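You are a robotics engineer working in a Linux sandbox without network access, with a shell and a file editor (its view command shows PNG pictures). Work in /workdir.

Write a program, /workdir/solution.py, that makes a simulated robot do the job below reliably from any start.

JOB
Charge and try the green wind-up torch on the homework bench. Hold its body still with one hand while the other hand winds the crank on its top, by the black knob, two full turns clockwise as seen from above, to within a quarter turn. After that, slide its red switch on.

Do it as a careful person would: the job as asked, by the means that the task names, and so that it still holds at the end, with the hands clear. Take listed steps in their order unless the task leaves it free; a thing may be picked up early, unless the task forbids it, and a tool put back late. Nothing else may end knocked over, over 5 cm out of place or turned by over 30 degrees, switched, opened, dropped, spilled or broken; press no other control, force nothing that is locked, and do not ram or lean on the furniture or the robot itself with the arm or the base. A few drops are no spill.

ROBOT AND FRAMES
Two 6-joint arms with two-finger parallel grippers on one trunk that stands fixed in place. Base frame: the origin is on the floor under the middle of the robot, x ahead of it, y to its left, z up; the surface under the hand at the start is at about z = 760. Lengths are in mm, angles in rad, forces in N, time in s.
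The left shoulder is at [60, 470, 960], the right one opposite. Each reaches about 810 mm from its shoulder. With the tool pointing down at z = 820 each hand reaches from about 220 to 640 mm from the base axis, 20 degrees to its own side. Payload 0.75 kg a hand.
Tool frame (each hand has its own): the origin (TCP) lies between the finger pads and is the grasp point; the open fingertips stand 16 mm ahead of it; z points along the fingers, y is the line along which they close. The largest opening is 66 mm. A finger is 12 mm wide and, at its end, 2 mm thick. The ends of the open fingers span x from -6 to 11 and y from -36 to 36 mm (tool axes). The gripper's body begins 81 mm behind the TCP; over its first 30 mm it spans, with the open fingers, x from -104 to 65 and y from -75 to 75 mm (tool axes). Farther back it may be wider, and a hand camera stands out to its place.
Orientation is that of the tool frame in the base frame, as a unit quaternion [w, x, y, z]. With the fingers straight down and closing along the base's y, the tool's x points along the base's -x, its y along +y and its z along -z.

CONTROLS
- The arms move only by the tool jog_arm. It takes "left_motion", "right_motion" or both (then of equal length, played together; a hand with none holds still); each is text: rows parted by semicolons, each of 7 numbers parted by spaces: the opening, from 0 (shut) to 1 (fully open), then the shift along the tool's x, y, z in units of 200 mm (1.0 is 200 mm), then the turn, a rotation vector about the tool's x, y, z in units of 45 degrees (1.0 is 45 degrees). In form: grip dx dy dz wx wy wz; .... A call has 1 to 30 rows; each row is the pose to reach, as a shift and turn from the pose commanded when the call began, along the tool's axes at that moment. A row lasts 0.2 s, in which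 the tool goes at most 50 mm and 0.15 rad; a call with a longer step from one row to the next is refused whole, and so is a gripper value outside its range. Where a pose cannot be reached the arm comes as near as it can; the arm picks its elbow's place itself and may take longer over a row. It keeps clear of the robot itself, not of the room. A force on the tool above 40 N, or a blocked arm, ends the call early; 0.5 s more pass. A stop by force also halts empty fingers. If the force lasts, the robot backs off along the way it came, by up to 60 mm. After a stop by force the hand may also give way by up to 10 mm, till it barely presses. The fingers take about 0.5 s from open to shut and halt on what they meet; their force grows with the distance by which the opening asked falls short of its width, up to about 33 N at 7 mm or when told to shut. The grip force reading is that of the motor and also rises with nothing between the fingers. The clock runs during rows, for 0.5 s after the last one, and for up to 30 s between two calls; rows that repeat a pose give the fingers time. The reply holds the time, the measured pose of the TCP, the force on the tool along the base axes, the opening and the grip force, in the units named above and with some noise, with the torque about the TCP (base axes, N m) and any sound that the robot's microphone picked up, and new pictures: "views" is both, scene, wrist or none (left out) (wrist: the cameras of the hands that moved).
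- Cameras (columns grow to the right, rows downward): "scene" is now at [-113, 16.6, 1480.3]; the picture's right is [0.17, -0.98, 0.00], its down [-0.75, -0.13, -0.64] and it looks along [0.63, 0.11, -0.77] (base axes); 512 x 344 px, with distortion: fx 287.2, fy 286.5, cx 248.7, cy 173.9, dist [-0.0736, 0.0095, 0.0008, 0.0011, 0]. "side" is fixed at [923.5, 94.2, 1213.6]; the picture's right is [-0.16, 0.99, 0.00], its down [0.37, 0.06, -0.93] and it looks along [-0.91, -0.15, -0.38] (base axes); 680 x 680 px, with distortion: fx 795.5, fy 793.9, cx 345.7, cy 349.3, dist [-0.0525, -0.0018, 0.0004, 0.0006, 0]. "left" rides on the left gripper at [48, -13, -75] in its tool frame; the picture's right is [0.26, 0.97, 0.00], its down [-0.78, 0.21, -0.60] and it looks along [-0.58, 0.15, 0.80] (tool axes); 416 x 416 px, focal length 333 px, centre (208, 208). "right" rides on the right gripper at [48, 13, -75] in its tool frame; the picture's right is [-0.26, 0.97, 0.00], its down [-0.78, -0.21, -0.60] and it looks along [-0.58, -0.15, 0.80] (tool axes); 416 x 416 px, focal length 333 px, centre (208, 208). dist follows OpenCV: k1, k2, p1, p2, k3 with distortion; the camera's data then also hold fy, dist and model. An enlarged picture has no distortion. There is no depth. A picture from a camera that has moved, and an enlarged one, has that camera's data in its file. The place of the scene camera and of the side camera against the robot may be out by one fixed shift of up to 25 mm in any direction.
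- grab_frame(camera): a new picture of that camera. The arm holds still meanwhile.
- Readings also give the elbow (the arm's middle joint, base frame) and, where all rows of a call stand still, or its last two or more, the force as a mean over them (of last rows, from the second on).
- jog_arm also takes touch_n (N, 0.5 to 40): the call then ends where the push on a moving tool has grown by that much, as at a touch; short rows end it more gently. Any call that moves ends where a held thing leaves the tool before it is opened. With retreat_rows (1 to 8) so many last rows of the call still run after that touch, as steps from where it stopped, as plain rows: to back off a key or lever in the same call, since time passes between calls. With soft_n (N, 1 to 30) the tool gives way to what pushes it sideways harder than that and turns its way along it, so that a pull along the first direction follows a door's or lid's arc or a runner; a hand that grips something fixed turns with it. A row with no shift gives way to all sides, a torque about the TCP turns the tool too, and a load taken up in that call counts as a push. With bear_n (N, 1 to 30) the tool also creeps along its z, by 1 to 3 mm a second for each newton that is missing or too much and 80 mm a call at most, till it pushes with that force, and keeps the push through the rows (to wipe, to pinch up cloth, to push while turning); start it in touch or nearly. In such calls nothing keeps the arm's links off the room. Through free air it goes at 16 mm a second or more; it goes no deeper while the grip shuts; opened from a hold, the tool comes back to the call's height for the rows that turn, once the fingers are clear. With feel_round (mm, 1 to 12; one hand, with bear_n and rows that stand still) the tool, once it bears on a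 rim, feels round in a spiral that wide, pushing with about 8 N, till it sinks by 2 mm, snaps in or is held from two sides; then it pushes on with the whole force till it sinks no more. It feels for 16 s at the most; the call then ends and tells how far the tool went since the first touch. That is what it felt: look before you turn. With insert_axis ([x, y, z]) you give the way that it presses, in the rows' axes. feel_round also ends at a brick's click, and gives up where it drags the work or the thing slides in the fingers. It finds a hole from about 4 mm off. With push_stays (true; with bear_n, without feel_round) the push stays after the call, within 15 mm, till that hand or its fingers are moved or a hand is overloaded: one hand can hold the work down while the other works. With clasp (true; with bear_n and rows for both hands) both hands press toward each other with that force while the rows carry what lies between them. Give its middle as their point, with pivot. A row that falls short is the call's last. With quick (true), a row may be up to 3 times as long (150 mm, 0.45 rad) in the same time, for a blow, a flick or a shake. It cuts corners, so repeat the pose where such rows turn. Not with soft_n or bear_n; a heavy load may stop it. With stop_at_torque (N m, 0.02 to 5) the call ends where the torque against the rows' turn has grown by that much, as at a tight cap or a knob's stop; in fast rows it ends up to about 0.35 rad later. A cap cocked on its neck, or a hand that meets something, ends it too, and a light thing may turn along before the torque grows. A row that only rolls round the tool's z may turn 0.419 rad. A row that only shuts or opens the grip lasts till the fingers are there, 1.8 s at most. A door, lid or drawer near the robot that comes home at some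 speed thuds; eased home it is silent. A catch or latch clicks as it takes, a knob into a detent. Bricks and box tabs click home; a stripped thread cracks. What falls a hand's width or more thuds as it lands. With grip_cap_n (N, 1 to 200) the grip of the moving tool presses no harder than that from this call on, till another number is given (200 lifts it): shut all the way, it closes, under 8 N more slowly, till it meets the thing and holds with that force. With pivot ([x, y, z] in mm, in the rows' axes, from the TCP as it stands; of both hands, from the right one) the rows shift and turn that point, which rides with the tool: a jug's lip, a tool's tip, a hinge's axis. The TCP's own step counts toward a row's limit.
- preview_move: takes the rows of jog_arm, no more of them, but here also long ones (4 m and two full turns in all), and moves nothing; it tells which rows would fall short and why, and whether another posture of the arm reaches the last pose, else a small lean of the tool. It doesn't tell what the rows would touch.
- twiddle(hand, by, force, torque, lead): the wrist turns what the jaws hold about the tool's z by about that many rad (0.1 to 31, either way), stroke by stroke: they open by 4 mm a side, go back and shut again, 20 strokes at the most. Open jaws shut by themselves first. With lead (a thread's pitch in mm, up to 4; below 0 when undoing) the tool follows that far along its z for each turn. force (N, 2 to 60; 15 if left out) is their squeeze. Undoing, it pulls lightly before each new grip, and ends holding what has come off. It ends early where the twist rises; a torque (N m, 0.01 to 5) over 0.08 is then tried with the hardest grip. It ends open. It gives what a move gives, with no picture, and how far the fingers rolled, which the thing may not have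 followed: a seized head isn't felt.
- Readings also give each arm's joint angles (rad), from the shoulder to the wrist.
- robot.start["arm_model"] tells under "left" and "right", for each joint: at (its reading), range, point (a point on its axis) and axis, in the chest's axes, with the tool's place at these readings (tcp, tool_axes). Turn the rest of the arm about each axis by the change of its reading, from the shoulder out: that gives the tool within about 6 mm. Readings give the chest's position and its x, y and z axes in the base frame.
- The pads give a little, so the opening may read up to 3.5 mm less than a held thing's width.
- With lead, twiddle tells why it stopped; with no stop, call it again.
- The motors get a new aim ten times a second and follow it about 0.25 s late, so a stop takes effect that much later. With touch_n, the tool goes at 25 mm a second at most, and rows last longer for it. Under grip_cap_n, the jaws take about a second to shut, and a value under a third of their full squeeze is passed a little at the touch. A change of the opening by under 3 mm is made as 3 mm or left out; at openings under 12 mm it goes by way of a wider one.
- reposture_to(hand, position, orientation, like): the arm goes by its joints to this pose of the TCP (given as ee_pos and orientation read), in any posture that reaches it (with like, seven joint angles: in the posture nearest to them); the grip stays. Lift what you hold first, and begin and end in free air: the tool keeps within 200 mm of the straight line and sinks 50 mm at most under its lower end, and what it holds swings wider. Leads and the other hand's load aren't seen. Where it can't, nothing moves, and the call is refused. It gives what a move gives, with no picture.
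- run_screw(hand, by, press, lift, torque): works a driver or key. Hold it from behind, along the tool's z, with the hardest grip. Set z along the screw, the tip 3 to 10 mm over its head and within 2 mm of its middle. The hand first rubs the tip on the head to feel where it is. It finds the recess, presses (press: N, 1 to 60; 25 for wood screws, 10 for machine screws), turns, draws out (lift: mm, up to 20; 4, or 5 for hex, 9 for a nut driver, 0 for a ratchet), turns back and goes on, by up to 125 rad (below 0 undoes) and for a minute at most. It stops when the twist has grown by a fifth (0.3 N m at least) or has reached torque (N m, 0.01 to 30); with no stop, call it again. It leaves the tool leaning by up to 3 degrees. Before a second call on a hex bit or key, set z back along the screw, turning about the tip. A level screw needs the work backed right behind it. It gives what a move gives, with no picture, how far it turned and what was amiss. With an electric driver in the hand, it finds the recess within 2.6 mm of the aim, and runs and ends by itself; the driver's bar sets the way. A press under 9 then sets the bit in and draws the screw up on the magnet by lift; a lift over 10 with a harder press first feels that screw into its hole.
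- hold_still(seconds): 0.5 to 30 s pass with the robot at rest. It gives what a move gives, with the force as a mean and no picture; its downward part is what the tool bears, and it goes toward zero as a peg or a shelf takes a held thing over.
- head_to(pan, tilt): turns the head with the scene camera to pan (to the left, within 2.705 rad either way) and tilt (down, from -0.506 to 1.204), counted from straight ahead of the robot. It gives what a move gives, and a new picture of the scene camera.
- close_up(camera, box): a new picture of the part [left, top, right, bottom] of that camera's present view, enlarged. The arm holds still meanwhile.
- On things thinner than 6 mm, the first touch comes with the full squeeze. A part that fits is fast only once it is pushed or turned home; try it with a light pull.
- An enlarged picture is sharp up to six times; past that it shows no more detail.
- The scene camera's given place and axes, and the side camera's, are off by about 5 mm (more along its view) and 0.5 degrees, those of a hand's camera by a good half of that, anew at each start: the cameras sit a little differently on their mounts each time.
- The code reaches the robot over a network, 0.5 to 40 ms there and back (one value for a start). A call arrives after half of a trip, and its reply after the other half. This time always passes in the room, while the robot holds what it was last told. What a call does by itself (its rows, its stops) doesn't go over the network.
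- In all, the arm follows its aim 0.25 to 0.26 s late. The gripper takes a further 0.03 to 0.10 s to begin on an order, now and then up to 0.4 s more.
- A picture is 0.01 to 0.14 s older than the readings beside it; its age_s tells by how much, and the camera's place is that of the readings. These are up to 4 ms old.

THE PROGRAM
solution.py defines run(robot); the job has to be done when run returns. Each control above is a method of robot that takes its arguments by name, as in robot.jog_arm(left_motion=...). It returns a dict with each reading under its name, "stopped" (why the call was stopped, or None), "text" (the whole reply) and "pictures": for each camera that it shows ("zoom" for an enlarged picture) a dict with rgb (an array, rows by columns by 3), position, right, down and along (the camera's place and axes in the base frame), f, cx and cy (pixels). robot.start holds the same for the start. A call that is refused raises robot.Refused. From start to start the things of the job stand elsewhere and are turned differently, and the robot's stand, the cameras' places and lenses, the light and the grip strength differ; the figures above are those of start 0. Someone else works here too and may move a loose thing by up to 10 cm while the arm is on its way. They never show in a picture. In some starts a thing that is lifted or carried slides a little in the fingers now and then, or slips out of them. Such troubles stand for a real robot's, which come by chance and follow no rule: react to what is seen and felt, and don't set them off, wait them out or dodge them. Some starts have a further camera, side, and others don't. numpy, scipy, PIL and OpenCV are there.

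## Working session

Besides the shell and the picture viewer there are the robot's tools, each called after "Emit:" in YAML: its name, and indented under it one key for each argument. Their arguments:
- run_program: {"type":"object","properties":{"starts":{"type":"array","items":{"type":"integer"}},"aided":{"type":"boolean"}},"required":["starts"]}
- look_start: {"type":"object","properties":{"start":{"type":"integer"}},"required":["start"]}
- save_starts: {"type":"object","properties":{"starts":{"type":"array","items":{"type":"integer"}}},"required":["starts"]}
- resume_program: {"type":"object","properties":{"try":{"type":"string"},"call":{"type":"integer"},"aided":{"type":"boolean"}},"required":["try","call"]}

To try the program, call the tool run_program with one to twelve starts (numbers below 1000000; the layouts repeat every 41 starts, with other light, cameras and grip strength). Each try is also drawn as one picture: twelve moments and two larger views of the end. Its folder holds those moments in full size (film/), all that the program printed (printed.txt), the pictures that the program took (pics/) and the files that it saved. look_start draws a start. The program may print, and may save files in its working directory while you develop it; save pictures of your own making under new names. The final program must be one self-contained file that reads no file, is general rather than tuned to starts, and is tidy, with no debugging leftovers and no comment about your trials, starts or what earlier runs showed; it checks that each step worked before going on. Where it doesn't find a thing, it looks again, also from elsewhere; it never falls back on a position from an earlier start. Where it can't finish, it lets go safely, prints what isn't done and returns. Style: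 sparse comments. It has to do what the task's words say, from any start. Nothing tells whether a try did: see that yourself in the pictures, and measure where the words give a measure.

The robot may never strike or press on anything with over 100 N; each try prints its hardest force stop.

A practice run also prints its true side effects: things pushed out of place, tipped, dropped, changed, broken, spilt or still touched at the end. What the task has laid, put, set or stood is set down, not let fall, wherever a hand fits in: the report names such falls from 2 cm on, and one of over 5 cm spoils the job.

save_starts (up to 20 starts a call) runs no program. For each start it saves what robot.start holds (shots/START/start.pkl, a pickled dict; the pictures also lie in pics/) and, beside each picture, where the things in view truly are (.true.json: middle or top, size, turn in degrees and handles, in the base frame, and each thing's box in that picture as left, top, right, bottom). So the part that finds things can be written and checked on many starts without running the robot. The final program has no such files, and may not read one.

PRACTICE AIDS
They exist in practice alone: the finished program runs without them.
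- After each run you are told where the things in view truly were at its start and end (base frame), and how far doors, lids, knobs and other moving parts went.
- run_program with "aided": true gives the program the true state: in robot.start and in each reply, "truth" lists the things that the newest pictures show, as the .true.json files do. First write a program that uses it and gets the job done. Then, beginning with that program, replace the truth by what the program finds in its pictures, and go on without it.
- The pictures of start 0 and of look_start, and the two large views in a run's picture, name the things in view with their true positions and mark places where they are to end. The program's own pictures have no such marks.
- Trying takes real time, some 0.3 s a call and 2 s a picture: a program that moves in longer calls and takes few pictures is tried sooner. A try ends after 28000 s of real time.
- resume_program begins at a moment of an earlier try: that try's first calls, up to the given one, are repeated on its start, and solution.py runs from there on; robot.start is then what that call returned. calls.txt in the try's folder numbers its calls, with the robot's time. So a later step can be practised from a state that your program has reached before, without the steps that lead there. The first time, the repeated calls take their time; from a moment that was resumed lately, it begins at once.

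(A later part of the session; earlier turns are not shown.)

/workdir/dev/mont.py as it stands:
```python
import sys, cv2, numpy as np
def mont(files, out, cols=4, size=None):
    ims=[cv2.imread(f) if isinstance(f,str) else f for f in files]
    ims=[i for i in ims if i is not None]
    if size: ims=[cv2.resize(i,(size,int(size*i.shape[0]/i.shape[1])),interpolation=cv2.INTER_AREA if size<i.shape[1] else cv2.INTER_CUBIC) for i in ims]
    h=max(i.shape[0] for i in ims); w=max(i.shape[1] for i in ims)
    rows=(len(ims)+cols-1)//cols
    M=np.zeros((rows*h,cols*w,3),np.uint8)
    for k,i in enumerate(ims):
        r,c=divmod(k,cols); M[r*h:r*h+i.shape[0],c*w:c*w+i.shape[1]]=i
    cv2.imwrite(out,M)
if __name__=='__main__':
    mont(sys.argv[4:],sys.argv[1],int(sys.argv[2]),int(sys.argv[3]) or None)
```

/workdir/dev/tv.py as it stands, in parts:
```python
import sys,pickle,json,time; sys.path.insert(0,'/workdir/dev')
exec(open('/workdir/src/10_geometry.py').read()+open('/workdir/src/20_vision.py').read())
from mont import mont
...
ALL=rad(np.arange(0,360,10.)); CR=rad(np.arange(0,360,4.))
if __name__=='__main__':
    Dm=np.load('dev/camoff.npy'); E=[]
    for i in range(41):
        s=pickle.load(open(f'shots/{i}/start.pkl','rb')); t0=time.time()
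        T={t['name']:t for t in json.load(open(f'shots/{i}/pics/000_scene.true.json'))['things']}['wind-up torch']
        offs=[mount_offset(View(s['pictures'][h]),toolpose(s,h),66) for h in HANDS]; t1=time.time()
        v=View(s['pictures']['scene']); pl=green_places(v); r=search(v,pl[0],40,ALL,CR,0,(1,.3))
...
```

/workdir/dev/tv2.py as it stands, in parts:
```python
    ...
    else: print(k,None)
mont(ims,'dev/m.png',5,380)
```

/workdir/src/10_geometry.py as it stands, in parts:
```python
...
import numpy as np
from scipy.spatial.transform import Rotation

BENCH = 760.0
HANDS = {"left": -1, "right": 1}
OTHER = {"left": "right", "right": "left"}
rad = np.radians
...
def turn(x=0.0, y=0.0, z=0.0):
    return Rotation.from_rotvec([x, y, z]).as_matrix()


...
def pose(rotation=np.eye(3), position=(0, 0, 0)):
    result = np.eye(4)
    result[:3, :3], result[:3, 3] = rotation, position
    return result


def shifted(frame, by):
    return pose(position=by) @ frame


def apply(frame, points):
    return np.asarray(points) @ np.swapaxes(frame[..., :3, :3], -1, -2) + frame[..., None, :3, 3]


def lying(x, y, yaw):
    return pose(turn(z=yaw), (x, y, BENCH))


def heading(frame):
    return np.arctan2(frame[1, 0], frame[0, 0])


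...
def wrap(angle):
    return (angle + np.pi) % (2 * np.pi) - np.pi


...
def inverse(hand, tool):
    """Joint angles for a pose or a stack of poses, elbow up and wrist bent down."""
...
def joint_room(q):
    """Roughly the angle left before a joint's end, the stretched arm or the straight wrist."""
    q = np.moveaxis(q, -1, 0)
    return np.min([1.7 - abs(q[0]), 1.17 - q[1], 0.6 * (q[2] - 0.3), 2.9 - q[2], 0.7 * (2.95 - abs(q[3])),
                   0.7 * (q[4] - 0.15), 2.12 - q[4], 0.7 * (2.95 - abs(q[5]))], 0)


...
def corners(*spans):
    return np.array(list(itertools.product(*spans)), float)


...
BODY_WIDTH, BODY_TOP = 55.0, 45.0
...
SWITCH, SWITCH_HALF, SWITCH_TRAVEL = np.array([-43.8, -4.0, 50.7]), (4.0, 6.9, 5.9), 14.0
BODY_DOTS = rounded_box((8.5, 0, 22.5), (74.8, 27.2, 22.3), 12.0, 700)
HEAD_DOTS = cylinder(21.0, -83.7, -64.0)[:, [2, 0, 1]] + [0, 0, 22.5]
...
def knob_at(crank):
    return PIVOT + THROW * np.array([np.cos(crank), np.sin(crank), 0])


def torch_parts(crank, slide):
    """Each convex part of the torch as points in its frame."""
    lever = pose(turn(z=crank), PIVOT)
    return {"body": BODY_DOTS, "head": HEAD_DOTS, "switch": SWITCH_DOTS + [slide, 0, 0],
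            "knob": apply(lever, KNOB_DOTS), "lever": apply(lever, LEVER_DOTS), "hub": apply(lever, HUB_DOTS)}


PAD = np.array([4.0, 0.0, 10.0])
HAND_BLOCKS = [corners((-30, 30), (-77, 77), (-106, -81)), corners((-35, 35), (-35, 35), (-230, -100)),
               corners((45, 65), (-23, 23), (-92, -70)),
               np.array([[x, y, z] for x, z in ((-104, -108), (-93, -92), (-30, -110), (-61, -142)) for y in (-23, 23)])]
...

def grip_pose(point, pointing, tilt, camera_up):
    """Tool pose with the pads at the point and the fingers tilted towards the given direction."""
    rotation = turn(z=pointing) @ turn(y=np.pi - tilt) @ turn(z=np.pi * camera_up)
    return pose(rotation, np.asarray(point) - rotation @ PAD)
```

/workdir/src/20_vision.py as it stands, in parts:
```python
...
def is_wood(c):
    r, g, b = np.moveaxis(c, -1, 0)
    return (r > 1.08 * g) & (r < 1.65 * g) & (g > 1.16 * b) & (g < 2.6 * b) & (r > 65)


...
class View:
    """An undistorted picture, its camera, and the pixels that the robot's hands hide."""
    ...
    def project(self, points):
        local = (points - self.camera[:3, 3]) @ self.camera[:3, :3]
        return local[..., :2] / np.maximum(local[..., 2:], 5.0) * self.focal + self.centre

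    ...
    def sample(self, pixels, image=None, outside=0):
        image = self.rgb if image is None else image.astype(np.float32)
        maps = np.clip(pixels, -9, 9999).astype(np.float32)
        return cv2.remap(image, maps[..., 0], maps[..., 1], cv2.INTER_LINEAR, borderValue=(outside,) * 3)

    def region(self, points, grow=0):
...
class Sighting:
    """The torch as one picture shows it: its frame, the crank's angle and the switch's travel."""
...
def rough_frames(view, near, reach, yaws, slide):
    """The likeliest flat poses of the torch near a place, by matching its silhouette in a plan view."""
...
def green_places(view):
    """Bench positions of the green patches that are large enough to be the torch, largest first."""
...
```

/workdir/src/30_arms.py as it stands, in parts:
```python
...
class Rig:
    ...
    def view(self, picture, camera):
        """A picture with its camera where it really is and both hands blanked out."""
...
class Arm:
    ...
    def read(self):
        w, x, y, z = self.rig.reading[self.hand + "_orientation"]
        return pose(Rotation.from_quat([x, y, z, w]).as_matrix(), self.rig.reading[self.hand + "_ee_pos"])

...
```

```bash
cd /workdir && python3 - <<'E'
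import re
p='src/10_geometry.py'; s=open(p).read()
s=s.replace('''def grip_pose(point, pointing, tilt, camera_up):
    """Tool pose with the pads at the point and the fingers tilted towards the given direction."""
    rotation = turn(z=pointing) @ turn(y=np.pi - tilt) @ turn(z=np.pi * camera_up)
    return pose(rotation, np.asarray(point) - rotation @ PAD)
''','''def hand_parts(gap):
    return [part(side, gap) for part in (finger, finger_root) for side in (-1, 1)] + HAND_BLOCKS


def grip_pose(point, pointing, tilt, pad=PAD):
    """Tool pose with the pads at the point, the fingers tilted towards a direction and the camera above them."""
    rotation = turn(z=pointing) @ turn(y=np.pi - tilt) @ turn(z=np.pi)
    return pose(rotation, np.asarray(point) - rotation @ pad)

''')
s=s.replace('''def shifted(frame, by):
    return pose(position=by) @ frame
''','''def raised(frame, height):
    return pose(position=(0, 0, height)) @ frame
''')
s=s.replace("from scipy.spatial.transform import Rotation","from scipy.spatial import ConvexHull\nfrom scipy.spatial.transform import Rotation")
s=s.replace("    return np.arctan2(frame[1, 0], frame[0, 0])","    return np.arctan2(frame[..., 1, 0], frame[..., 0, 0])")
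open(p,'w').write(s)
E
cat > src/25_plan.py <<'E'
# ---------------------------------------------------------------- where and how to take the torch

HOVER, NEAR, LIFT = 110.0, 45.0, 12.0
FRONT_GRIP = grip_pose((-42, 0, 22), 0, rad(40))
REAR_GRIP = grip_pose((62, 0, 22), np.pi, rad(40))
SWITCH_FACE = SWITCH[0] - SWITCH_HALF[0]


def knob_grip(crank):
    return grip_pose(knob_at(crank) + [0, 0, 76], np.pi, rad(40))


def thumb(x, height):
    """Shut fingers with their leading edge at x and their lowest corner at a height over the body."""
    return grip_pose((x, SWITCH[1], BODY_TOP + height + 4), 0, rad(25), np.array([8.9, 0, 15.5]))


FRONT_POSES = [FRONT_GRIP, raised(FRONT_GRIP, HOVER), thumb(SWITCH_FACE - 8, 0), thumb(SWITCH_FACE + 18, 0)]
REAR_POSES = [REAR_GRIP, raised(REAR_GRIP, HOVER)] + [knob_grip(a) for a in rad(np.arange(0, 360, 45))]
PLACES = np.array([lying(x, y, side * yaw) for x in range(320, 541, 15) for y in range(-180, 181, 15)
                   for yaw in rad([70, 80, 90, 100, 110]) for side in (-1, 1)])


def reach_room(hand, frames, poses):
    return joint_room(inverse(hand, frames[:, None] @ np.array(poses))).min(1)


def front_hand(frame):
    return "right" if heading(frame) > 0 else "left"


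def work_room(frames):
    """The joint room that the tightest step of the job leaves, for each place of the torch."""
    rooms = [np.minimum(reach_room(hand, frames, FRONT_POSES), reach_room(OTHER[hand], frames, REAR_POSES))
             for hand in ("right", "left")]
    return np.where(heading(frames) > 0, *rooms)


def misses_crank(grip, crank, margin=7.0):
    """Whether the open hand can come straight down to a grip without meeting the crank."""
    parts = torch_parts(crank, 0)
    dots = np.vstack([parts["knob"][::4], parts["hub"][::4], parts["lever"]])
    dots = np.vstack([dots - [0, 0, drop] for drop in (0, 12, 24, 36)])
    local = apply(np.linalg.inv(grip), dots)
    faces = [ConvexHull(part).equations for part in hand_parts(66)]
    return all((local @ f[:, :3].T + f[:, 3]).max(1).min() > margin for f in faces)


def carrying_grips(crank):
    grips = [grip_pose((x, 0, 22), pointing, rad(tilt)) for x in (-45, -25, -5, 62)
             for pointing in (0, np.pi) for tilt in range(-10, 51, 10)]
    return [grip for grip in grips if misses_crank(grip, crank)]


class Bench:
    """A plan of the bench top from the scene camera: distances to its edge, to paper and to standing things."""
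    CELL = 5.0

    def __init__(self, view, sighting):
        self.origin = np.array([100.0, -900.0])
        x, y = np.meshgrid(np.arange(170) * self.CELL, np.arange(360) * self.CELL)
        pixels = view.project(np.stack([x + self.origin[0], y + self.origin[1], np.full(x.shape, BENCH)], -1))
        parts = torch_parts(sighting.crank, 0).values()
        own = view.sample(pixels, np.any([view.region(apply(sighting.frame, dots), 4) for dots in parts], 0)) > 0
        colours = view.sample(pixels)
        wood, light = is_wood(colours), colours.sum(-1)
        usual = np.median(light[wood])
        lit = self.patches((wood & (light > 0.75 * usual)) | own, 5)
        top = self.filled([np.vstack([c for c in lit if cv2.contourArea(c) > 600])], x.shape)
        white = (colours.min(-1) > 0.3 * usual) & (colours[..., 2] > 0.8 * colours[..., 0])
        paper = self.filled([c for c in self.patches(white, 1) if cv2.contourArea(c) > 120], x.shape)
        self.to_edge = self.distance(~top) - self.distance(top)
        self.to_paper = self.distance(paper)
        flat = wood | own | white | (light > 1.1 * usual) | (self.to_paper < 8)
        self.to_things = self.distance(~flat & (self.to_edge > 20))

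    @staticmethod
    def patches(mask, least):
        mask = cv2.morphologyEx(mask.astype(np.uint8), cv2.MORPH_OPEN, np.ones((least, least), np.uint8))
        return cv2.findContours(mask, cv2.RETR_EXTERNAL, cv2.CHAIN_APPROX_SIMPLE)[0]

    @staticmethod
    def filled(contours, shape):
        mask = np.zeros(shape, np.uint8)
        for contour in contours:
            cv2.fillConvexPoly(mask, cv2.convexHull(contour), 1)
        return mask > 0

    def distance(self, mask):
        return self.CELL * np.minimum(cv2.distanceTransform((~mask).astype(np.uint8), cv2.DIST_L2, 5), 200)

    def lack(self, plan, frames, points, wanted):
        """By how much the worst of some points falls short of a wanted distance, for each frame."""
        cells = np.round((apply(frames, points)[..., :2] - self.origin) / self.CELL).astype(int)
        i, j = np.moveaxis(np.clip(cells, 0, np.array(plan.shape[::-1]) - 1), -1, 0)
        return np.maximum(wanted - plan[j, i], 0).max(-1)

    def hazard(self, frames):
        """The cost of the torch lying at these places."""
        axis = corners(np.linspace(-60, 60, 5), (0,), (0,))
        return (0.001 * self.lack(self.to_edge, frames, np.zeros((1, 3)), 110)
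                + 0.01 * self.lack(self.to_edge, frames, axis, 40)
                + 0.01 * self.lack(self.to_things, frames, axis, 50))

    def crowding(self, frames, grips):
        """The cost of the hand's low parts coming near standing things or the robot's deck."""
        parts = hand_parts(66)
        dots = np.vstack([(part[:, None] + part[None]).reshape(-1, 3) / 2 for part in parts])
        dots = np.unique(np.round(np.vstack([apply(grip, dots) for grip in grips]) / 15), axis=0) * 15
        dots = dots[dots[:, 2] < 100]
        deck = np.maximum(205 - apply(frames, dots)[..., 0], 0).max(-1)
        return 0.004 * self.lack(self.to_things, frames, dots, 30) + 0.01 * deck

    def fitness(self, frames):
        """How well the job can be done with the torch at these places."""
        on_paper = self.lack(self.to_paper, frames, corners(np.linspace(-70, 70, 5), (0,), (0,)), 45)
        return (np.minimum(work_room(frames), 0.24) - self.hazard(frames) - 0.002 * on_paper
                - self.crowding(frames, [FRONT_GRIP, REAR_GRIP]))


def plan_carry(bench, torch, choices):
    """The best of some (hand, grip) choices with its goal, as (score, hand, grip, goal)."""
    travel = np.linalg.norm(PLACES[:, :3, 3] - torch[:3, 3], axis=1)
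    spin = abs(wrap(heading(PLACES) - heading(torch)))
    worth = bench.fitness(PLACES) - 0.0001 * travel - 0.02 * spin
    picks = np.concatenate([np.argsort(-(worth - 9 * (side * heading(PLACES) < 0)))[:400:4] for side in (-1, 1)])
    goals, worth = PLACES[picks], worth[picks]
    ways = np.array([[lying(*(torch[:2, 3] + (goal[:2, 3] - torch[:2, 3]) * share),
                            heading(torch) + wrap(heading(goal) - heading(torch)) * share)
                      for share in np.linspace(0, 1, 7)] for goal in goals])
    frames = ways.reshape(-1, 4, 4)
    worth = worth - bench.hazard(frames).reshape(len(goals), -1).mean(1)
    best = None
    for hand, grip in choices:
        if reach_room(hand, torch[None], [grip, raised(grip, HOVER)])[0] < 0.01:
            continue
        room = reach_room(hand, frames, [grip, raised(grip, HOVER)]).reshape(len(goals), -1).min(1)
        crowding = bench.crowding(frames, [grip]).reshape(len(goals), -1).max(1)
        score = worth + np.minimum(room, 0.15) - (room < 0.01) - crowding - 0.0007 * abs(apply(grip, PAD)[0, 0])
        if best is None or score.max() > best[0]:
            best = score.max(), hand, grip, goals[score.argmax()]
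    return best


E
sed -i 's/^exec.*/exec("".join(open("\/workdir\/src\/"+f).read() for f in sorted(__import__("os").listdir("\/workdir\/src")) if f[0] in "123"))/' dev/tv.py
cat > dev/tp.py <<'E'
import sys; sys.path.insert(0,'/workdir/dev')
from tv import *
def show(b,torch,plan,T):
    im=np.zeros(b.to_edge.shape+(3,),np.uint8); im[b.to_edge>0]=(120,170,210); im[b.to_paper==0]=255; im[b.to_things==0]=(0,0,120)
    im=cv2.resize(im,None,fx=2,fy=2,interpolation=cv2.INTER_NEAREST)
    def poly(F,P,c): cv2.polylines(im,[cv2.convexHull(np.round((apply(F,P)[:,:2]-b.origin)/2.5).astype(np.int32))],True,c,1)
    poly(torch,BODY_DOTS,(0,120,0)); poly(torch,HEAD_DOTS,(0,0,0))
    if plan:
        poly(plan[3],BODY_DOTS,(255,0,0)); poly(plan[3],HEAD_DOTS,(0,0,0))
        for p in hand_parts(66): poly(torch@plan[2],p,(255,0,255))
    return np.ascontiguousarray(im.transpose(1,0,2)[::-1,::-1][60:,60:-60])
if __name__=='__main__':
  ims=[]; G=carrying_grips(rad(-90)); print(len(G))
  for i in range(41):
    s=pickle.load(open(f'shots/{i}/start.pkl','rb')); t0=time.time()
    T={t['name']:t for t in json.load(open(f'shots/{i}/pics/000_scene.true.json'))['things']}
    v=View(s['pictures']['scene']); pl=green_places(v); f=rough_frames(v,pl[0],40,ALL,0)[0]
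    f=rough_frames(v,f[:3,3],15,heading(f)+rad(np.arange(-8,9,2)),0)[0]
    b=Bench(v,Sighting(f,rad(-90),0)); d=np.array(T['wind-up torch']['centre'][:2])-f[:2,3]; b.origin+=d; f[:2,3]+=d
    plan=plan_carry(b,f,[(h,g) for h in HANDS for g in G])
    j=int((0-b.origin[1])/5); edge=b.origin[0]+5*np.argmax(b.to_edge[j]>0)
    ra=T.get('reading award',{}).get('centre',[np.nan])[0]
    if plan: g=plan[2]; print(i,f[:2,3],round(np.degrees(heading(f))),'edge %.0f (%.0f)'%(edge,ra-105),'here %.2f'%b.fitness(f[None])[0],'score %.2f'%plan[0],plan[1],'x %.0f'%apply(g,PAD)[0,0],'lean %.0f cam %d'%(np.degrees(np.arcsin(g[0,2])),np.sign(g[0,0])),plan[3][:2,3],round(np.degrees(heading(plan[3]))),'fit %.2f room %.2f'%(b.fitness(plan[3][None])[0],work_room(plan[3][None])[0]),'%.1fs'%(time.time()-t0))
    else: print(i,None)
    im=show(b,f,plan,T); cv2.putText(im,str(i),(5,20),0,.7,(0,255,0),2); ims.append(im)
  mont(ims,'dev/m.png',6,330)
E
python3 dev/tp.py
```

```text
31
0 [385. -29.] -164 edge 291 (325) here -0.69 score 0.36 right x -5 lean 0 cam 1 [410. -30.] -90 fit 0.24 room 0.31 0.5s
1 [436.  60.] 78 edge 258 (275) here 0.20 score 0.38 left x -5 lean 0 cam 1 [455.  60.] 80 fit 0.24 room 0.26 0.4s
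2 [525. -38.] -120 edge 263 (275) here -0.36 score 0.33 right x 62 lean -20 cam -1 [455. -30.] -100 fit 0.24 room 0.24 0.3s
3 [393. -39.] 150 edge 213 (225) here -0.40 score 0.36 right x -5 lean 0 cam 1 [395. -30.] 90 fit 0.24 room 0.28 0.5s
4 [426.  59.] -136 edge 294 (nan) here 0.04 score 0.37 left x -5 lean 0 cam 1 [455.  60.] -100 fit 0.24 room 0.24 0.5s
5 [ 379. -461.] -40 edge 467 (22) here -0.35 score 0.11 right x -5 lean 10 cam -1 [500. -90.] 110 fit 0.07 room 0.14 0.5s
6 [454. -70.] -46 edge 292 (325) here -0.25 score 0.37 right x -5 lean 0 cam 1 [455. -75.] -80 fit 0.24 room 0.26 0.5s
7 [405.  78.] 150 edge 285 (325) here -0.45 score 0.36 left x -5 lean 0 cam 1 [410.  75.] 90 fit 0.24 room 0.31 0.4s
8 [537. -41.] -118 edge 281 (325) here -0.23 score 0.33 right x 62 lean -20 cam -1 [485.  15.] -100 fit 0.24 room 0.24 0.3s
9 [536.  18.] -90 edge 353 (375) here -0.14 score 0.37 left x -25 lean 40 cam 1 [485.  15.] -90 fit 0.24 room 0.24 0.4s
10 [431. 159.] 30 edge 341 (375) here -0.14 score 0.36 left x -5 lean 0 cam 1 [455.  60.] 80 fit 0.24 room 0.26 0.5s
11 [ 427. -112.] 0 edge 300 (325) here -0.36 score 0.35 right x -5 lean 0 cam 1 [410. -90.] -90 fit 0.24 room 0.28 0.4s
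12 [350.  23.] 90 edge 216 (225) here 0.23 score 0.38 left x -5 lean 0 cam 1 [365.  30.] 90 fit 0.24 room 0.25 0.5s
13 [372. 129.] 164 edge 243 (nan) here -0.90 score 0.36 left x -5 lean 0 cam 1 [365. 120.] 90 fit 0.24 room 0.27 0.4s
14 [383. -64.] 144 edge 212 (225) here -0.14 score 0.37 right x -5 lean 0 cam 1 [380. -60.] 90 fit 0.24 room 0.27 0.5s
15 [490.  69.] -108 edge 293 (325) here 0.20 score 0.38 left x -5 lean 10 cam 1 [470.  60.] -100 fit 0.24 room 0.26 0.4s
16 [513. -25.] -36 edge 317 (375) here -0.29 score 0.22 left x -5 lean 40 cam 1 [380. 135.] 80 fit 0.15 room 0.19 0.3s
17 [455. -44.] 28 edge 303 (325) here -0.31 score 0.37 right x -5 lean 10 cam -1 [440. -30.] 80 fit 0.24 room 0.24 0.4s
18 [466. 100.] 152 edge 282 (325) here -0.35 score 0.36 left x -5 lean 0 cam 1 [410.  90.] 90 fit 0.24 room 0.26 0.3s
19 [362. -27.] 118 edge 265 (275) here -0.12 score 0.37 right x -5 lean 0 cam 1 [380. -30.] 90 fit 0.24 room 0.26 0.4s
20 [425. -83.] -70 edge 311 (325) here 0.01 score 0.38 left x -5 lean 40 cam 1 [455. -45.] -80 fit 0.24 room 0.25 0.5s
21 [454.   9.] -48 edge 310 (325) here -0.27 score 0.37 left x -5 lean 10 cam -1 [470.  30.] -90 fit 0.24 room 0.25 0.3s
22 [453. 130.] -126 edge 333 (nan) here -0.13 score 0.36 left x -5 lean 0 cam 1 [440.  90.] -100 fit 0.23 room 0.23 0.5s
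23 [508. -29.] -102 edge 365 (nan) here -0.14 score 0.34 right x 62 lean -30 cam -1 [485. -45.] -80 fit 0.24 room 0.26 0.3s
24 [337. 132.] 54 edge 251 (275) here -0.10 score 0.36 left x -5 lean 0 cam 1 [350. 135.] 90 fit 0.24 room 0.25 0.5s
25 [454.  41.] -44 edge 213 (225) here -0.36 score 0.37 left x -5 lean 10 cam -1 [425.  45.] -90 fit 0.24 room 0.33 0.3s
26 [390.  18.] -112 edge 301 (325) here 0.01 score 0.37 left x -5 lean 10 cam 1 [455.  30.] -100 fit 0.24 room 0.24 0.5s
27 [499. 227.] -60 edge 287 (325) here -0.35 score 0.36 left x -5 lean 0 cam 1 [395. 105.] -90 fit 0.24 room 0.26 0.4s
28 [431.  80.] -92 edge 301 (325) here 0.24 score 0.39 left x -5 lean 0 cam 1 [425.  75.] -90 fit 0.24 room 0.27 0.5s
29 [488. 254.] -32 edge 288 (325) here -0.39 score 0.34 left x -5 lean 10 cam -1 [395. 105.] -90 fit 0.24 room 0.26 0.4s
30 [388.  -7.] -136 edge 239 (275) here -0.00 score 0.37 left x -5 lean 10 cam 1 [395.   0.] -90 fit 0.24 room 0.29 0.5s
31 [525. -27.] -12 edge 333 (375) here -0.35 score 0.25 right x -5 lean 40 cam 1 [470.   0.] 90 fit 0.24 room 0.32 0.4s
32 [443. -64.] -60 edge 300 (325) here -0.02 score 0.38 right x -5 lean 0 cam 1 [455. -60.] -80 fit 0.24 room 0.26 0.4s
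33 [437. -50.] -148 edge 310 (nan) here -0.23 score 0.37 right x -5 lean 0 cam 1 [440. -45.] -100 fit 0.24 room 0.24 0.3s
34 [387.  89.] -26 edge 247 (275) here -0.30 score 0.36 left x -5 lean 10 cam -1 [380.  90.] -90 fit 0.24 room 0.27 0.4s
35 [ 429. -107.] 176 edge 287 (325) here -0.26 score 0.36 right x -5 lean 0 cam 1 [455. -75.] 100 fit 0.24 room 0.25 0.4s
36 [437. 112.] -10 edge 289 (325) here -0.23 score 0.36 left x -5 lean 10 cam -1 [410.  90.] -90 fit 0.24 room 0.26 0.4s
37 [392.  22.] 58 edge 255 (275) here -0.08 score 0.37 left x -5 lean 0 cam 1 [395.  15.] 90 fit 0.24 room 0.29 0.4s
38 [406. -10.] -88 edge 356 (375) here 0.18 score 0.36 left x -5 lean 40 cam 1 [485. -30.] -90 fit 0.24 room 0.24 0.5s
39 [523. -66.] -178 edge 290 (325) here -0.23 score 0.25 right x 62 lean -20 cam -1 [ 410. -135.] 100 fit 0.19 room 0.19 0.3s
40 [416. -43.] 94 edge 217 (225) here 0.24 score 0.38 right x -5 lean 0 cam 1 [410. -45.] 90 fit 0.24 room 0.31 0.5s
```

View /workdir/dev/m.png

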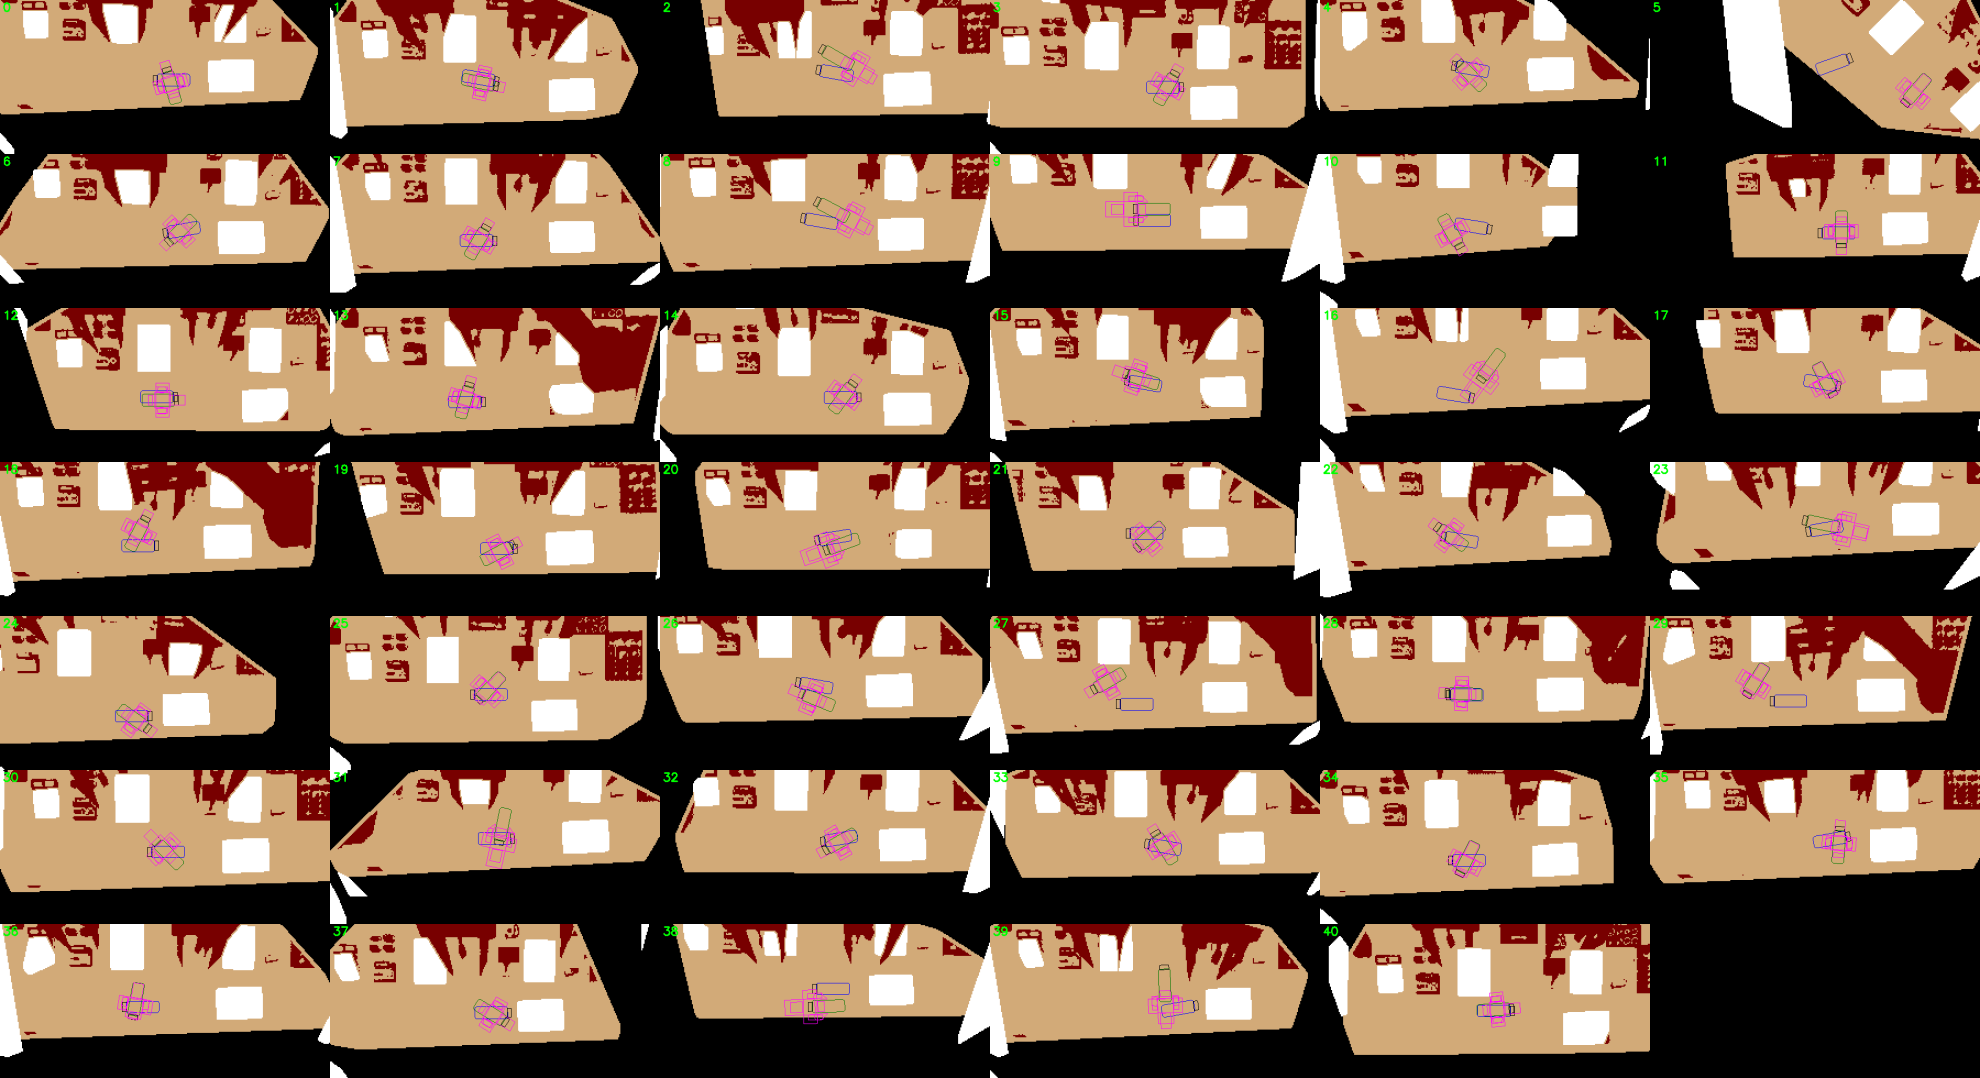

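```bash
cd /workdir && python3 - <<'E'
import sys; sys.path.insert(0,'/workdir/dev')
from tv import *
ims=[]
for i in (16,31,39,27,9,5,0,36,38):
    s=pickle.load(open(f'shots/{i}/start.pkl','rb')); im=s['pictures']['scene']['rgb'][90:290,80:440,::-1]
    ims.append(np.ascontiguousarray(im))
mont(ims,'dev/m.png',3,660)
E
```

```text
(no output)
```

View /workdir/dev/m.png

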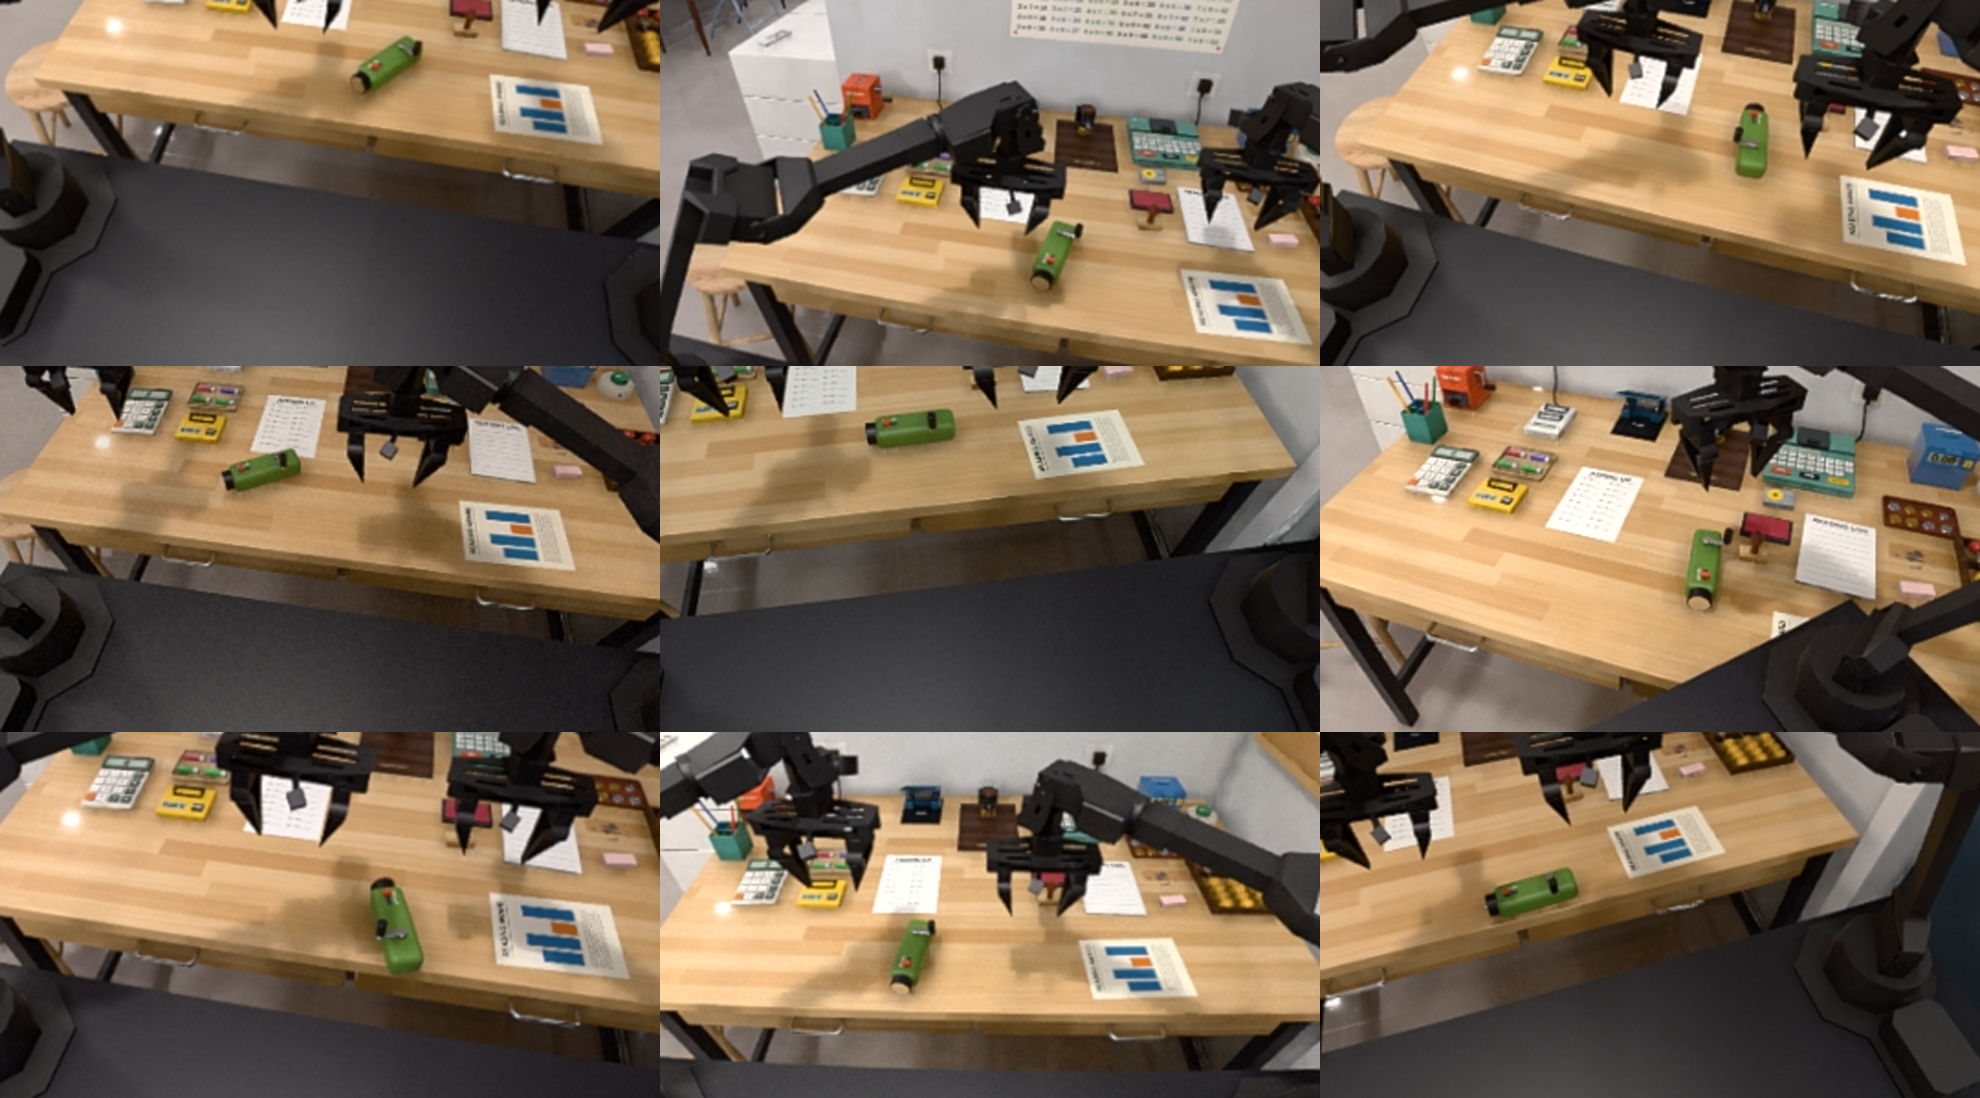

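```bash
cd /workdir && python3 - <<'E'
p='src/25_plan.py'; s=open(p).read()
s=s.replace('''PLACES = np.array([lying(x, y, side * yaw) for x in range(320, 541, 15) for y in range(-180, 181, 15)
                   for yaw in rad([70, 80, 90, 100, 110]) for side in (-1, 1)])
''','''UPRIGHT_GRIPS = [grip_pose((0, 0, 22), pointing, 0) for pointing in (0, np.pi)]
PLACES = np.array([lying(x, y, side * yaw) for x in range(320, 541, 15) for y in range(-180, 181, 20)
                   for yaw in rad([15, 45, 70, 80, 90, 100, 110, 135, 165]) for side in (-1, 1)])
''')
s=s.replace('''        lit = self.patches((wood & (light > 0.75 * usual)) | own, 5)
        top = self.filled([np.vstack([c for c in lit if cv2.contourArea(c) > 600])], x.shape)
''','''        nearby = (self.distance(own) < 220) | (np.hypot(x + self.origin[0] - 450, y + self.origin[1]) < 420)
        lit = self.patches((wood & nearby & (light > 0.8 * usual)) | own, 7)
        top = self.filled([np.vstack([c for c in lit if cv2.contourArea(c) > 300])], x.shape)
''')
s=s.replace("self.to_edge = self.distance(~top) - self.distance(top)","self.to_edge = self.distance(~top) - self.distance(top) - self.SLAB")
s=s.replace("    CELL = 5.0\n","    CELL = 5.0\n    SLAB = 22.0  # The slab's front face looks like so much more of its top.\n")
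s=s.replace("(self.to_edge > 20)","(self.to_edge > 0)")
s=s.replace('''        return (0.001 * self.lack(self.to_edge, frames, np.zeros((1, 3)), 110)
                + 0.01 * self.lack(self.to_edge, frames, axis, 40)
''','''        return (0.002 * self.lack(self.to_edge, frames, np.zeros((1, 3)), 85)
                + 0.02 * self.lack(self.to_edge, frames, np.zeros((1, 3)), 45)
                + 0.005 * self.lack(self.to_edge, frames, axis, 25)
''')
a=s.index('def plan_carry'); s=s[:a]+'''def way_between(a, b, shares):
    spin = wrap(heading(b) - heading(a))
    return np.array([lying(*(a[:2, 3] + (b[:2, 3] - a[:2, 3]) * share), heading(a) + spin * share) for share in shares])


def plan_carry(bench, torch, choices):
    """The best of some (hand, grip) choices with its goal, as (score, hand, grip, goal), or None.

    A goal is a good place for the job or, failing that, one where the torch can be gripped anew.
    """
    regrip = np.max([reach_room(hand, PLACES, [grip]) for hand in HANDS for grip in UPRIGHT_GRIPS], 0)
    worth = np.maximum(bench.fitness(PLACES), np.minimum(regrip - 0.2, 0.06) - bench.hazard(PLACES))
    worth -= 0.0001 * np.linalg.norm(PLACES[:, :3, 3] - torch[:3, 3], axis=1)
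    worth -= 0.02 * abs(wrap(heading(PLACES) - heading(torch)))
    best = None
    for hand, grip in choices:
        poses = [grip, raised(grip, HOVER)]
        most = min(reach_room(hand, torch[None], poses)[0], 0.15)
        if most < 0.01:
            continue
        room = np.minimum(reach_room(hand, PLACES, poses), most)
        picks = np.argsort(-(worth + room - (room < 0.01)))[:60:2]
        ways = np.vstack([way_between(torch, goal, np.linspace(0, 1, 7)) for goal in PLACES[picks]])
        room, hazard, crowding = (values.reshape(len(picks), -1) for values in
                                  (reach_room(hand, ways, poses), bench.hazard(ways), bench.crowding(ways, [grip])))
        score = worth[picks] + np.minimum(room.min(1), most) - hazard.mean(1) - crowding.max(1)
        score = np.where(room.min(1) > 0.005, score - 0.0007 * abs(apply(grip, PAD)[0, 0]), -np.inf)
        if score.max() > (best[0] if best else -np.inf):
            best = score.max(), hand, grip, PLACES[picks[score.argmax()]]
    return best


'''
open(p,'w').write(s)
E
python3 dev/tp.py; cat > dev/tp2.py <<'E'
import sys; sys.path.insert(0,'/workdir/dev')
from tv import *
G=carrying_grips(rad(-90))
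xs=np.arange(300,661,20); yaws=np.arange(-180,180,15)
for y in (0,60,120,200,300):
    print('y',y)
    for x in xs:
        F=np.array([lying(x,y,rad(a)) for a in yaws])
        r=np.max([reach_room(h,F,[g,raised(g,HOVER)]) for h in HANDS for g in G],0)
        if r.min()<.15: print(x,' '.join('%3d'%(100*v) if v>0 else '  .' for v in r))
E
python3 dev/tp2.py
```

```text
31
0 [385. -29.] -164 edge 316 (325) here -0.76 score 0.34 right x -5 lean 0 cam 1 [440. -60.] -90 fit 0.24 room 0.29 0.5s
1 [436.  60.] 78 edge 288 (275) here 0.20 score 0.38 left x -5 lean 0 cam 1 [455.  60.] 80 fit 0.24 room 0.26 0.6s
2 [525. -38.] -120 edge 283 (275) here -0.36 score 0.33 right x 62 lean -20 cam -1 [455. -20.] -100 fit 0.24 room 0.25 0.4s
3 [393. -39.] 150 edge 233 (225) here -0.40 score 0.36 right x -5 lean 0 cam 1 [395. -20.] 90 fit 0.24 room 0.28 0.6s
4 [426.  59.] -136 edge 329 (nan) here 0.04 score 0.37 left x -5 lean 0 cam 1 [455.  60.] -100 fit 0.24 room 0.24 0.6s
5 [ 379. -461.] -40 edge 507 (22) here -0.35 score 0.18 right x -5 lean 0 cam 1 [ 470. -180.] -45 fit -0.14 room -0.14 0.6s
6 [454. -70.] -46 edge 327 (325) here -0.25 score 0.37 right x -5 lean 0 cam 1 [455. -80.] -80 fit 0.24 room 0.24 0.7s
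7 [405.  78.] 150 edge 335 (325) here -0.49 score 0.35 left x -5 lean 0 cam 1 [440.  60.] 90 fit 0.24 room 0.27 0.5s
8 [537. -41.] -118 edge 331 (325) here -0.23 score 0.33 right x 62 lean -20 cam -1 [470.   0.] -100 fit 0.24 room 0.26 0.4s
9 [536.  18.] -90 edge 383 (375) here -0.14 score 0.37 left x -25 lean 40 cam 1 [485.   0.] -90 fit 0.24 room 0.28 0.5s
10 [431. 159.] 30 edge 376 (375) here -0.21 score 0.34 left x -5 lean 0 cam 1 [455.  60.] 80 fit 0.24 room 0.26 0.7s
11 [ 427. -112.] 0 edge 325 (325) here -0.36 score 0.35 right x -5 lean 0 cam 1 [ 410. -100.] -90 fit 0.24 room 0.25 0.6s
12 [350.  23.] 90 edge 236 (225) here 0.23 score 0.38 left x -5 lean 0 cam 1 [365.  20.] 90 fit 0.24 room 0.25 0.7s
13 [372. 129.] 164 edge 283 (nan) here -0.90 score 0.36 left x -5 lean 0 cam 1 [380. 100.] 90 fit 0.24 room 0.28 0.6s
14 [383. -64.] 144 edge 237 (225) here -0.14 score 0.37 right x -5 lean 0 cam 1 [380. -60.] 90 fit 0.24 room 0.27 0.7s
15 [490.  69.] -108 edge 338 (325) here 0.20 score 0.38 left x -5 lean 10 cam 1 [470.  60.] -100 fit 0.24 room 0.26 0.6s
16 None
17 [455. -44.] 28 edge 328 (325) here -0.31 score 0.36 right x -5 lean 10 cam -1 [455. -40.] 90 fit 0.24 room 0.27 0.6s
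18 [466. 100.] 152 edge 332 (325) here -0.35 score 0.36 left x -5 lean 0 cam 1 [440.  80.] 80 fit 0.24 room 0.24 0.5s
19 [362. -27.] 118 edge 285 (275) here -0.13 score 0.37 right x -5 lean 0 cam 1 [380. -20.] 90 fit 0.24 room 0.27 0.6s
20 [425. -83.] -70 edge 336 (325) here 0.01 score 0.38 left x -5 lean 40 cam 1 [455. -40.] -80 fit 0.24 room 0.25 0.7s
21 [454.   9.] -48 edge 330 (325) here -0.27 score 0.37 left x -5 lean 10 cam -1 [455.  20.] -90 fit 0.24 room 0.32 0.4s
22 [453. 130.] -126 edge 378 (nan) here -0.14 score 0.33 left x -5 lean 0 cam 1 [455.  80.] -100 fit 0.20 room 0.25 0.7s
23 [508. -29.] -102 edge 435 (nan) here -0.15 score 0.23 right x 62 lean -20 cam -1 [485. -40.] -80 fit 0.18 room 0.26 0.4s
24 [337. 132.] 54 edge 291 (275) here -0.22 score 0.32 left x -5 lean 0 cam 1 [380. 120.] 90 fit 0.23 room 0.23 0.7s
25 [454.  41.] -44 edge 233 (225) here -0.36 score 0.37 left x -5 lean 10 cam -1 [425.  40.] -90 fit 0.24 room 0.33 0.4s
26 [390.  18.] -112 edge 331 (325) here -0.02 score 0.37 left x -5 lean 10 cam 1 [455.  20.] -100 fit 0.24 room 0.25 0.7s
27 [499. 227.] -60 edge 337 (325) here -0.35 score 0.36 left x -5 lean 0 cam 1 [425.  80.] -90 fit 0.24 room 0.25 0.6s
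28 [431.  80.] -92 edge 331 (325) here 0.24 score 0.39 left x -5 lean 0 cam 1 [425.  80.] -90 fit 0.24 room 0.25 0.6s
29 [488. 254.] -32 edge 323 (325) here -0.39 score 0.32 left x -5 lean 10 cam -1 [395. 100.] -90 fit 0.21 room 0.27 0.4s
30 [388.  -7.] -136 edge 284 (275) here -0.00 score 0.37 left x -5 lean 10 cam 1 [395.   0.] -90 fit 0.24 room 0.29 0.6s
31 [525. -27.] -12 edge 373 (375) here -0.35 score 0.26 right x -5 lean 40 cam 1 [470.  40.] 90 fit 0.24 room 0.24 0.5s
32 [443. -64.] -60 edge 330 (325) here -0.02 score 0.38 right x -5 lean 0 cam 1 [455. -60.] -80 fit 0.24 room 0.26 0.6s
33 [437. -50.] -148 edge 340 (nan) here -0.23 score 0.37 right x -5 lean 0 cam 1 [440. -60.] -90 fit 0.24 room 0.29 0.4s
34 [387.  89.] -26 edge 287 (275) here -0.30 score 0.36 left x -5 lean 10 cam -1 [380.  80.] -90 fit 0.24 room 0.27 0.6s
35 [ 429. -107.] 176 edge 327 (325) here -0.26 score 0.36 right x -5 lean 0 cam 1 [455. -80.] 100 fit 0.24 room 0.25 0.5s
36 [437. 112.] -10 edge 324 (325) here -0.23 score 0.36 left x -5 lean 10 cam -1 [425.  80.] -90 fit 0.24 room 0.25 0.6s
37 [392.  22.] 58 edge 290 (275) here -0.08 score 0.37 left x -5 lean 0 cam 1 [395.  20.] 90 fit 0.24 room 0.29 0.5s
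38 [406. -10.] -88 edge 386 (375) here -0.33 score 0.24 left x -5 lean 30 cam 1 [485.   0.] -90 fit 0.24 room 0.28 0.6s
39 [523. -66.] -178 edge 335 (325) here -0.23 score 0.17 right x 62 lean -30 cam -1 [455.  20.] -100 fit 0.24 room 0.25 0.4s
40 [416. -43.] 94 edge 237 (225) here 0.24 score 0.38 right x -5 lean 0 cam 1 [410. -40.] 90 fit 0.24 room 0.31 0.6s
y 0
420  37  43  29   8  22  35  43  37  39  39  37  41  35  41  37  39  39  37  43  35  22   8  29  43
440  34  42  26   3  15  31  40  33  35  35  33  38  32  38  33  35  35  33  40  31  15   3  26  42
460  32  39  23   .  13  32  39  32  30  31  29  36  29  36  29  31  30  32  39  32  13   .  23  39
480  29  35  21   .  16  34  34  33  25  26  25  36  26  36  25  26  25  33  34  34  16   .  21  35
500  26  36  22   .  18  33  30  34  19  20  24  33  23  33  24  20  19  34  30  33  18   .  22  36
520  23  33  23   .  20  34  24  30  18  13  20  29  20  29  20  13  18  30  24  34  20   .  23  33
540  19  29  19   .  21  30  18  28  19   .  18  28  16  28  18   .  19  28  18  30  21   .  19  29
560  15  29  15   .  22  26  10  23  20   .  19  25  11  25  19   .  20  23  10  26  22   .  15  29
580  11  25  12   .  23  21   2  17  21   .  18  21   7  21  18   .  21  17   2  21  23   .  12  25
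600   6  22  14   .  22  15   .  11  20   2  17  17   2  17  17   2  20  11   .  15  22   .  14  22
620   1  18  15   1  19   8   .   3  16   4  12  13   .  13  12   4  16   3   .   8  19   1  15  18
640   .  13  10   3  16   .   .   .  10   7   8   8   .   8   8   7  10   .   .   .  16   3  10  13
660   .   8   6   4   9   .   .   .   2   7   8   1   .   1   8   7   2   .   .   .   9   4   6   8
y 60
460  46  36  30  17  24  35  44  42  45  45  44  42  43  34  31  17  24  37  45  34  15  12  18  35
480  42  32  32   6  17  31  41  39  40  41  40  38  41  31  27   6  17  31  43  37  17   .  15  36
500  41  29  29   4   8  26  36  41  35  36  36  36  39  27  23   3  13  26  38  40  19   .  12  38
520  38  25  25   0  11  25  31  36  30  31  30  33  36  23  22   .  15  22  33  40  20   .  14  35
540  35  21  21   .  15  21  25  35  27  25  25  32  32  19  20   .  18  17  27  36  22   .  13  32
560  32  16  22   .  19  16  18  32  28  18  18  31  29  14  16   .  17  11  21  34  25   0   9  29
580  28  12  17   .  18  10  11  26  32   7  10  31  25   9  13   .  12   4  14  30  29   2   6  30
600  24   6  12   .  13   2   1  20  26   9   8  26  20   2  10   .   9   .   5  24  31   4   4  31
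620  20   .  11   .   9   .   .  14  25  11   6  23  16   .   4   .   2   .   .  17  25   8   6  26
640  16   .   5   .   2   .   .   6  20  14   2  21  11   .   .   .   .   .   .  10  23  12   3  23
660  11   .   .   .   .   .   .   .  14  14   2  17   6   .   .   .   .   .   .   2  19  16   .  21
y 120
520  40  41  29  15  16  27  39  42  42  44  44  42  42  39  28  17  15  28  40  40  30   6   6  30
540  42  37  24   5   9  20  33  40  36  38  39  37  41  35  22   7   8  21  35  43  31   9   4  27
560  41  33  18   3   9  11  27  38  30  33  33  31  37  31  17   3   4  12  29  39  32  12   0  24
580  36  29  12   0   5   .  20  33  31  26  27  26  36  27  10   .   .   .  22  36  33  15   .  21
600  36  25   5   .   .   .  12  28  33  19  20  25  32  22   2   .   .   .  14  31  33  16   .  23
620  31  20   .   .   .   .   2  21  29  15  11  23  30  17   .   .   .   .   5  25  34  17   .  25
640  29  15   .   .   .   .   .  14  27  19   .  21  26  11   .   .   .   .   .  18  29  17   .  22
660  25   9   .   .   .   .   .   6  22  20   .  20  21   5   .   .   .   .   .  10  25  18   .  19
y 200
580  35  44  34  21   8  16  28  40  41  40  41  41  38  41  33  20   7  15  30  42  38  21   .  11
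600  35  40  30  14   .   1  21  34  40  34  36  35  33  39  28  13   .   .  23  37  42  21   .  12
620  33  38  24   3   .   .  13  28  36  27  29  29  32  35  22   3   .   .  14  31  38  22   .  14
640  30  33  18   .   .   .   1  21  33  28  21  21  32  30  16   .   .   .   3  24  36  24   .  11
660  31  29  12   .   .   .   .  14  28  30  12  12  32  25   9   .   .   .   .  17  32  27   0   8
y 300
620  19  37  43  31  16   8  20  32  41  38  41  42  40  40  41  29  17   9  20  34  44  35  12   .
640  18  40  38  25   6   .  10  26  37  36  34  35  34  40  36  23   6   .  10  27  40  39  13   .
660  18  39  33  18   .   .   .  18  32  35  27  28  27  35  30  16   .   .   .  20  34  38  17   .
```

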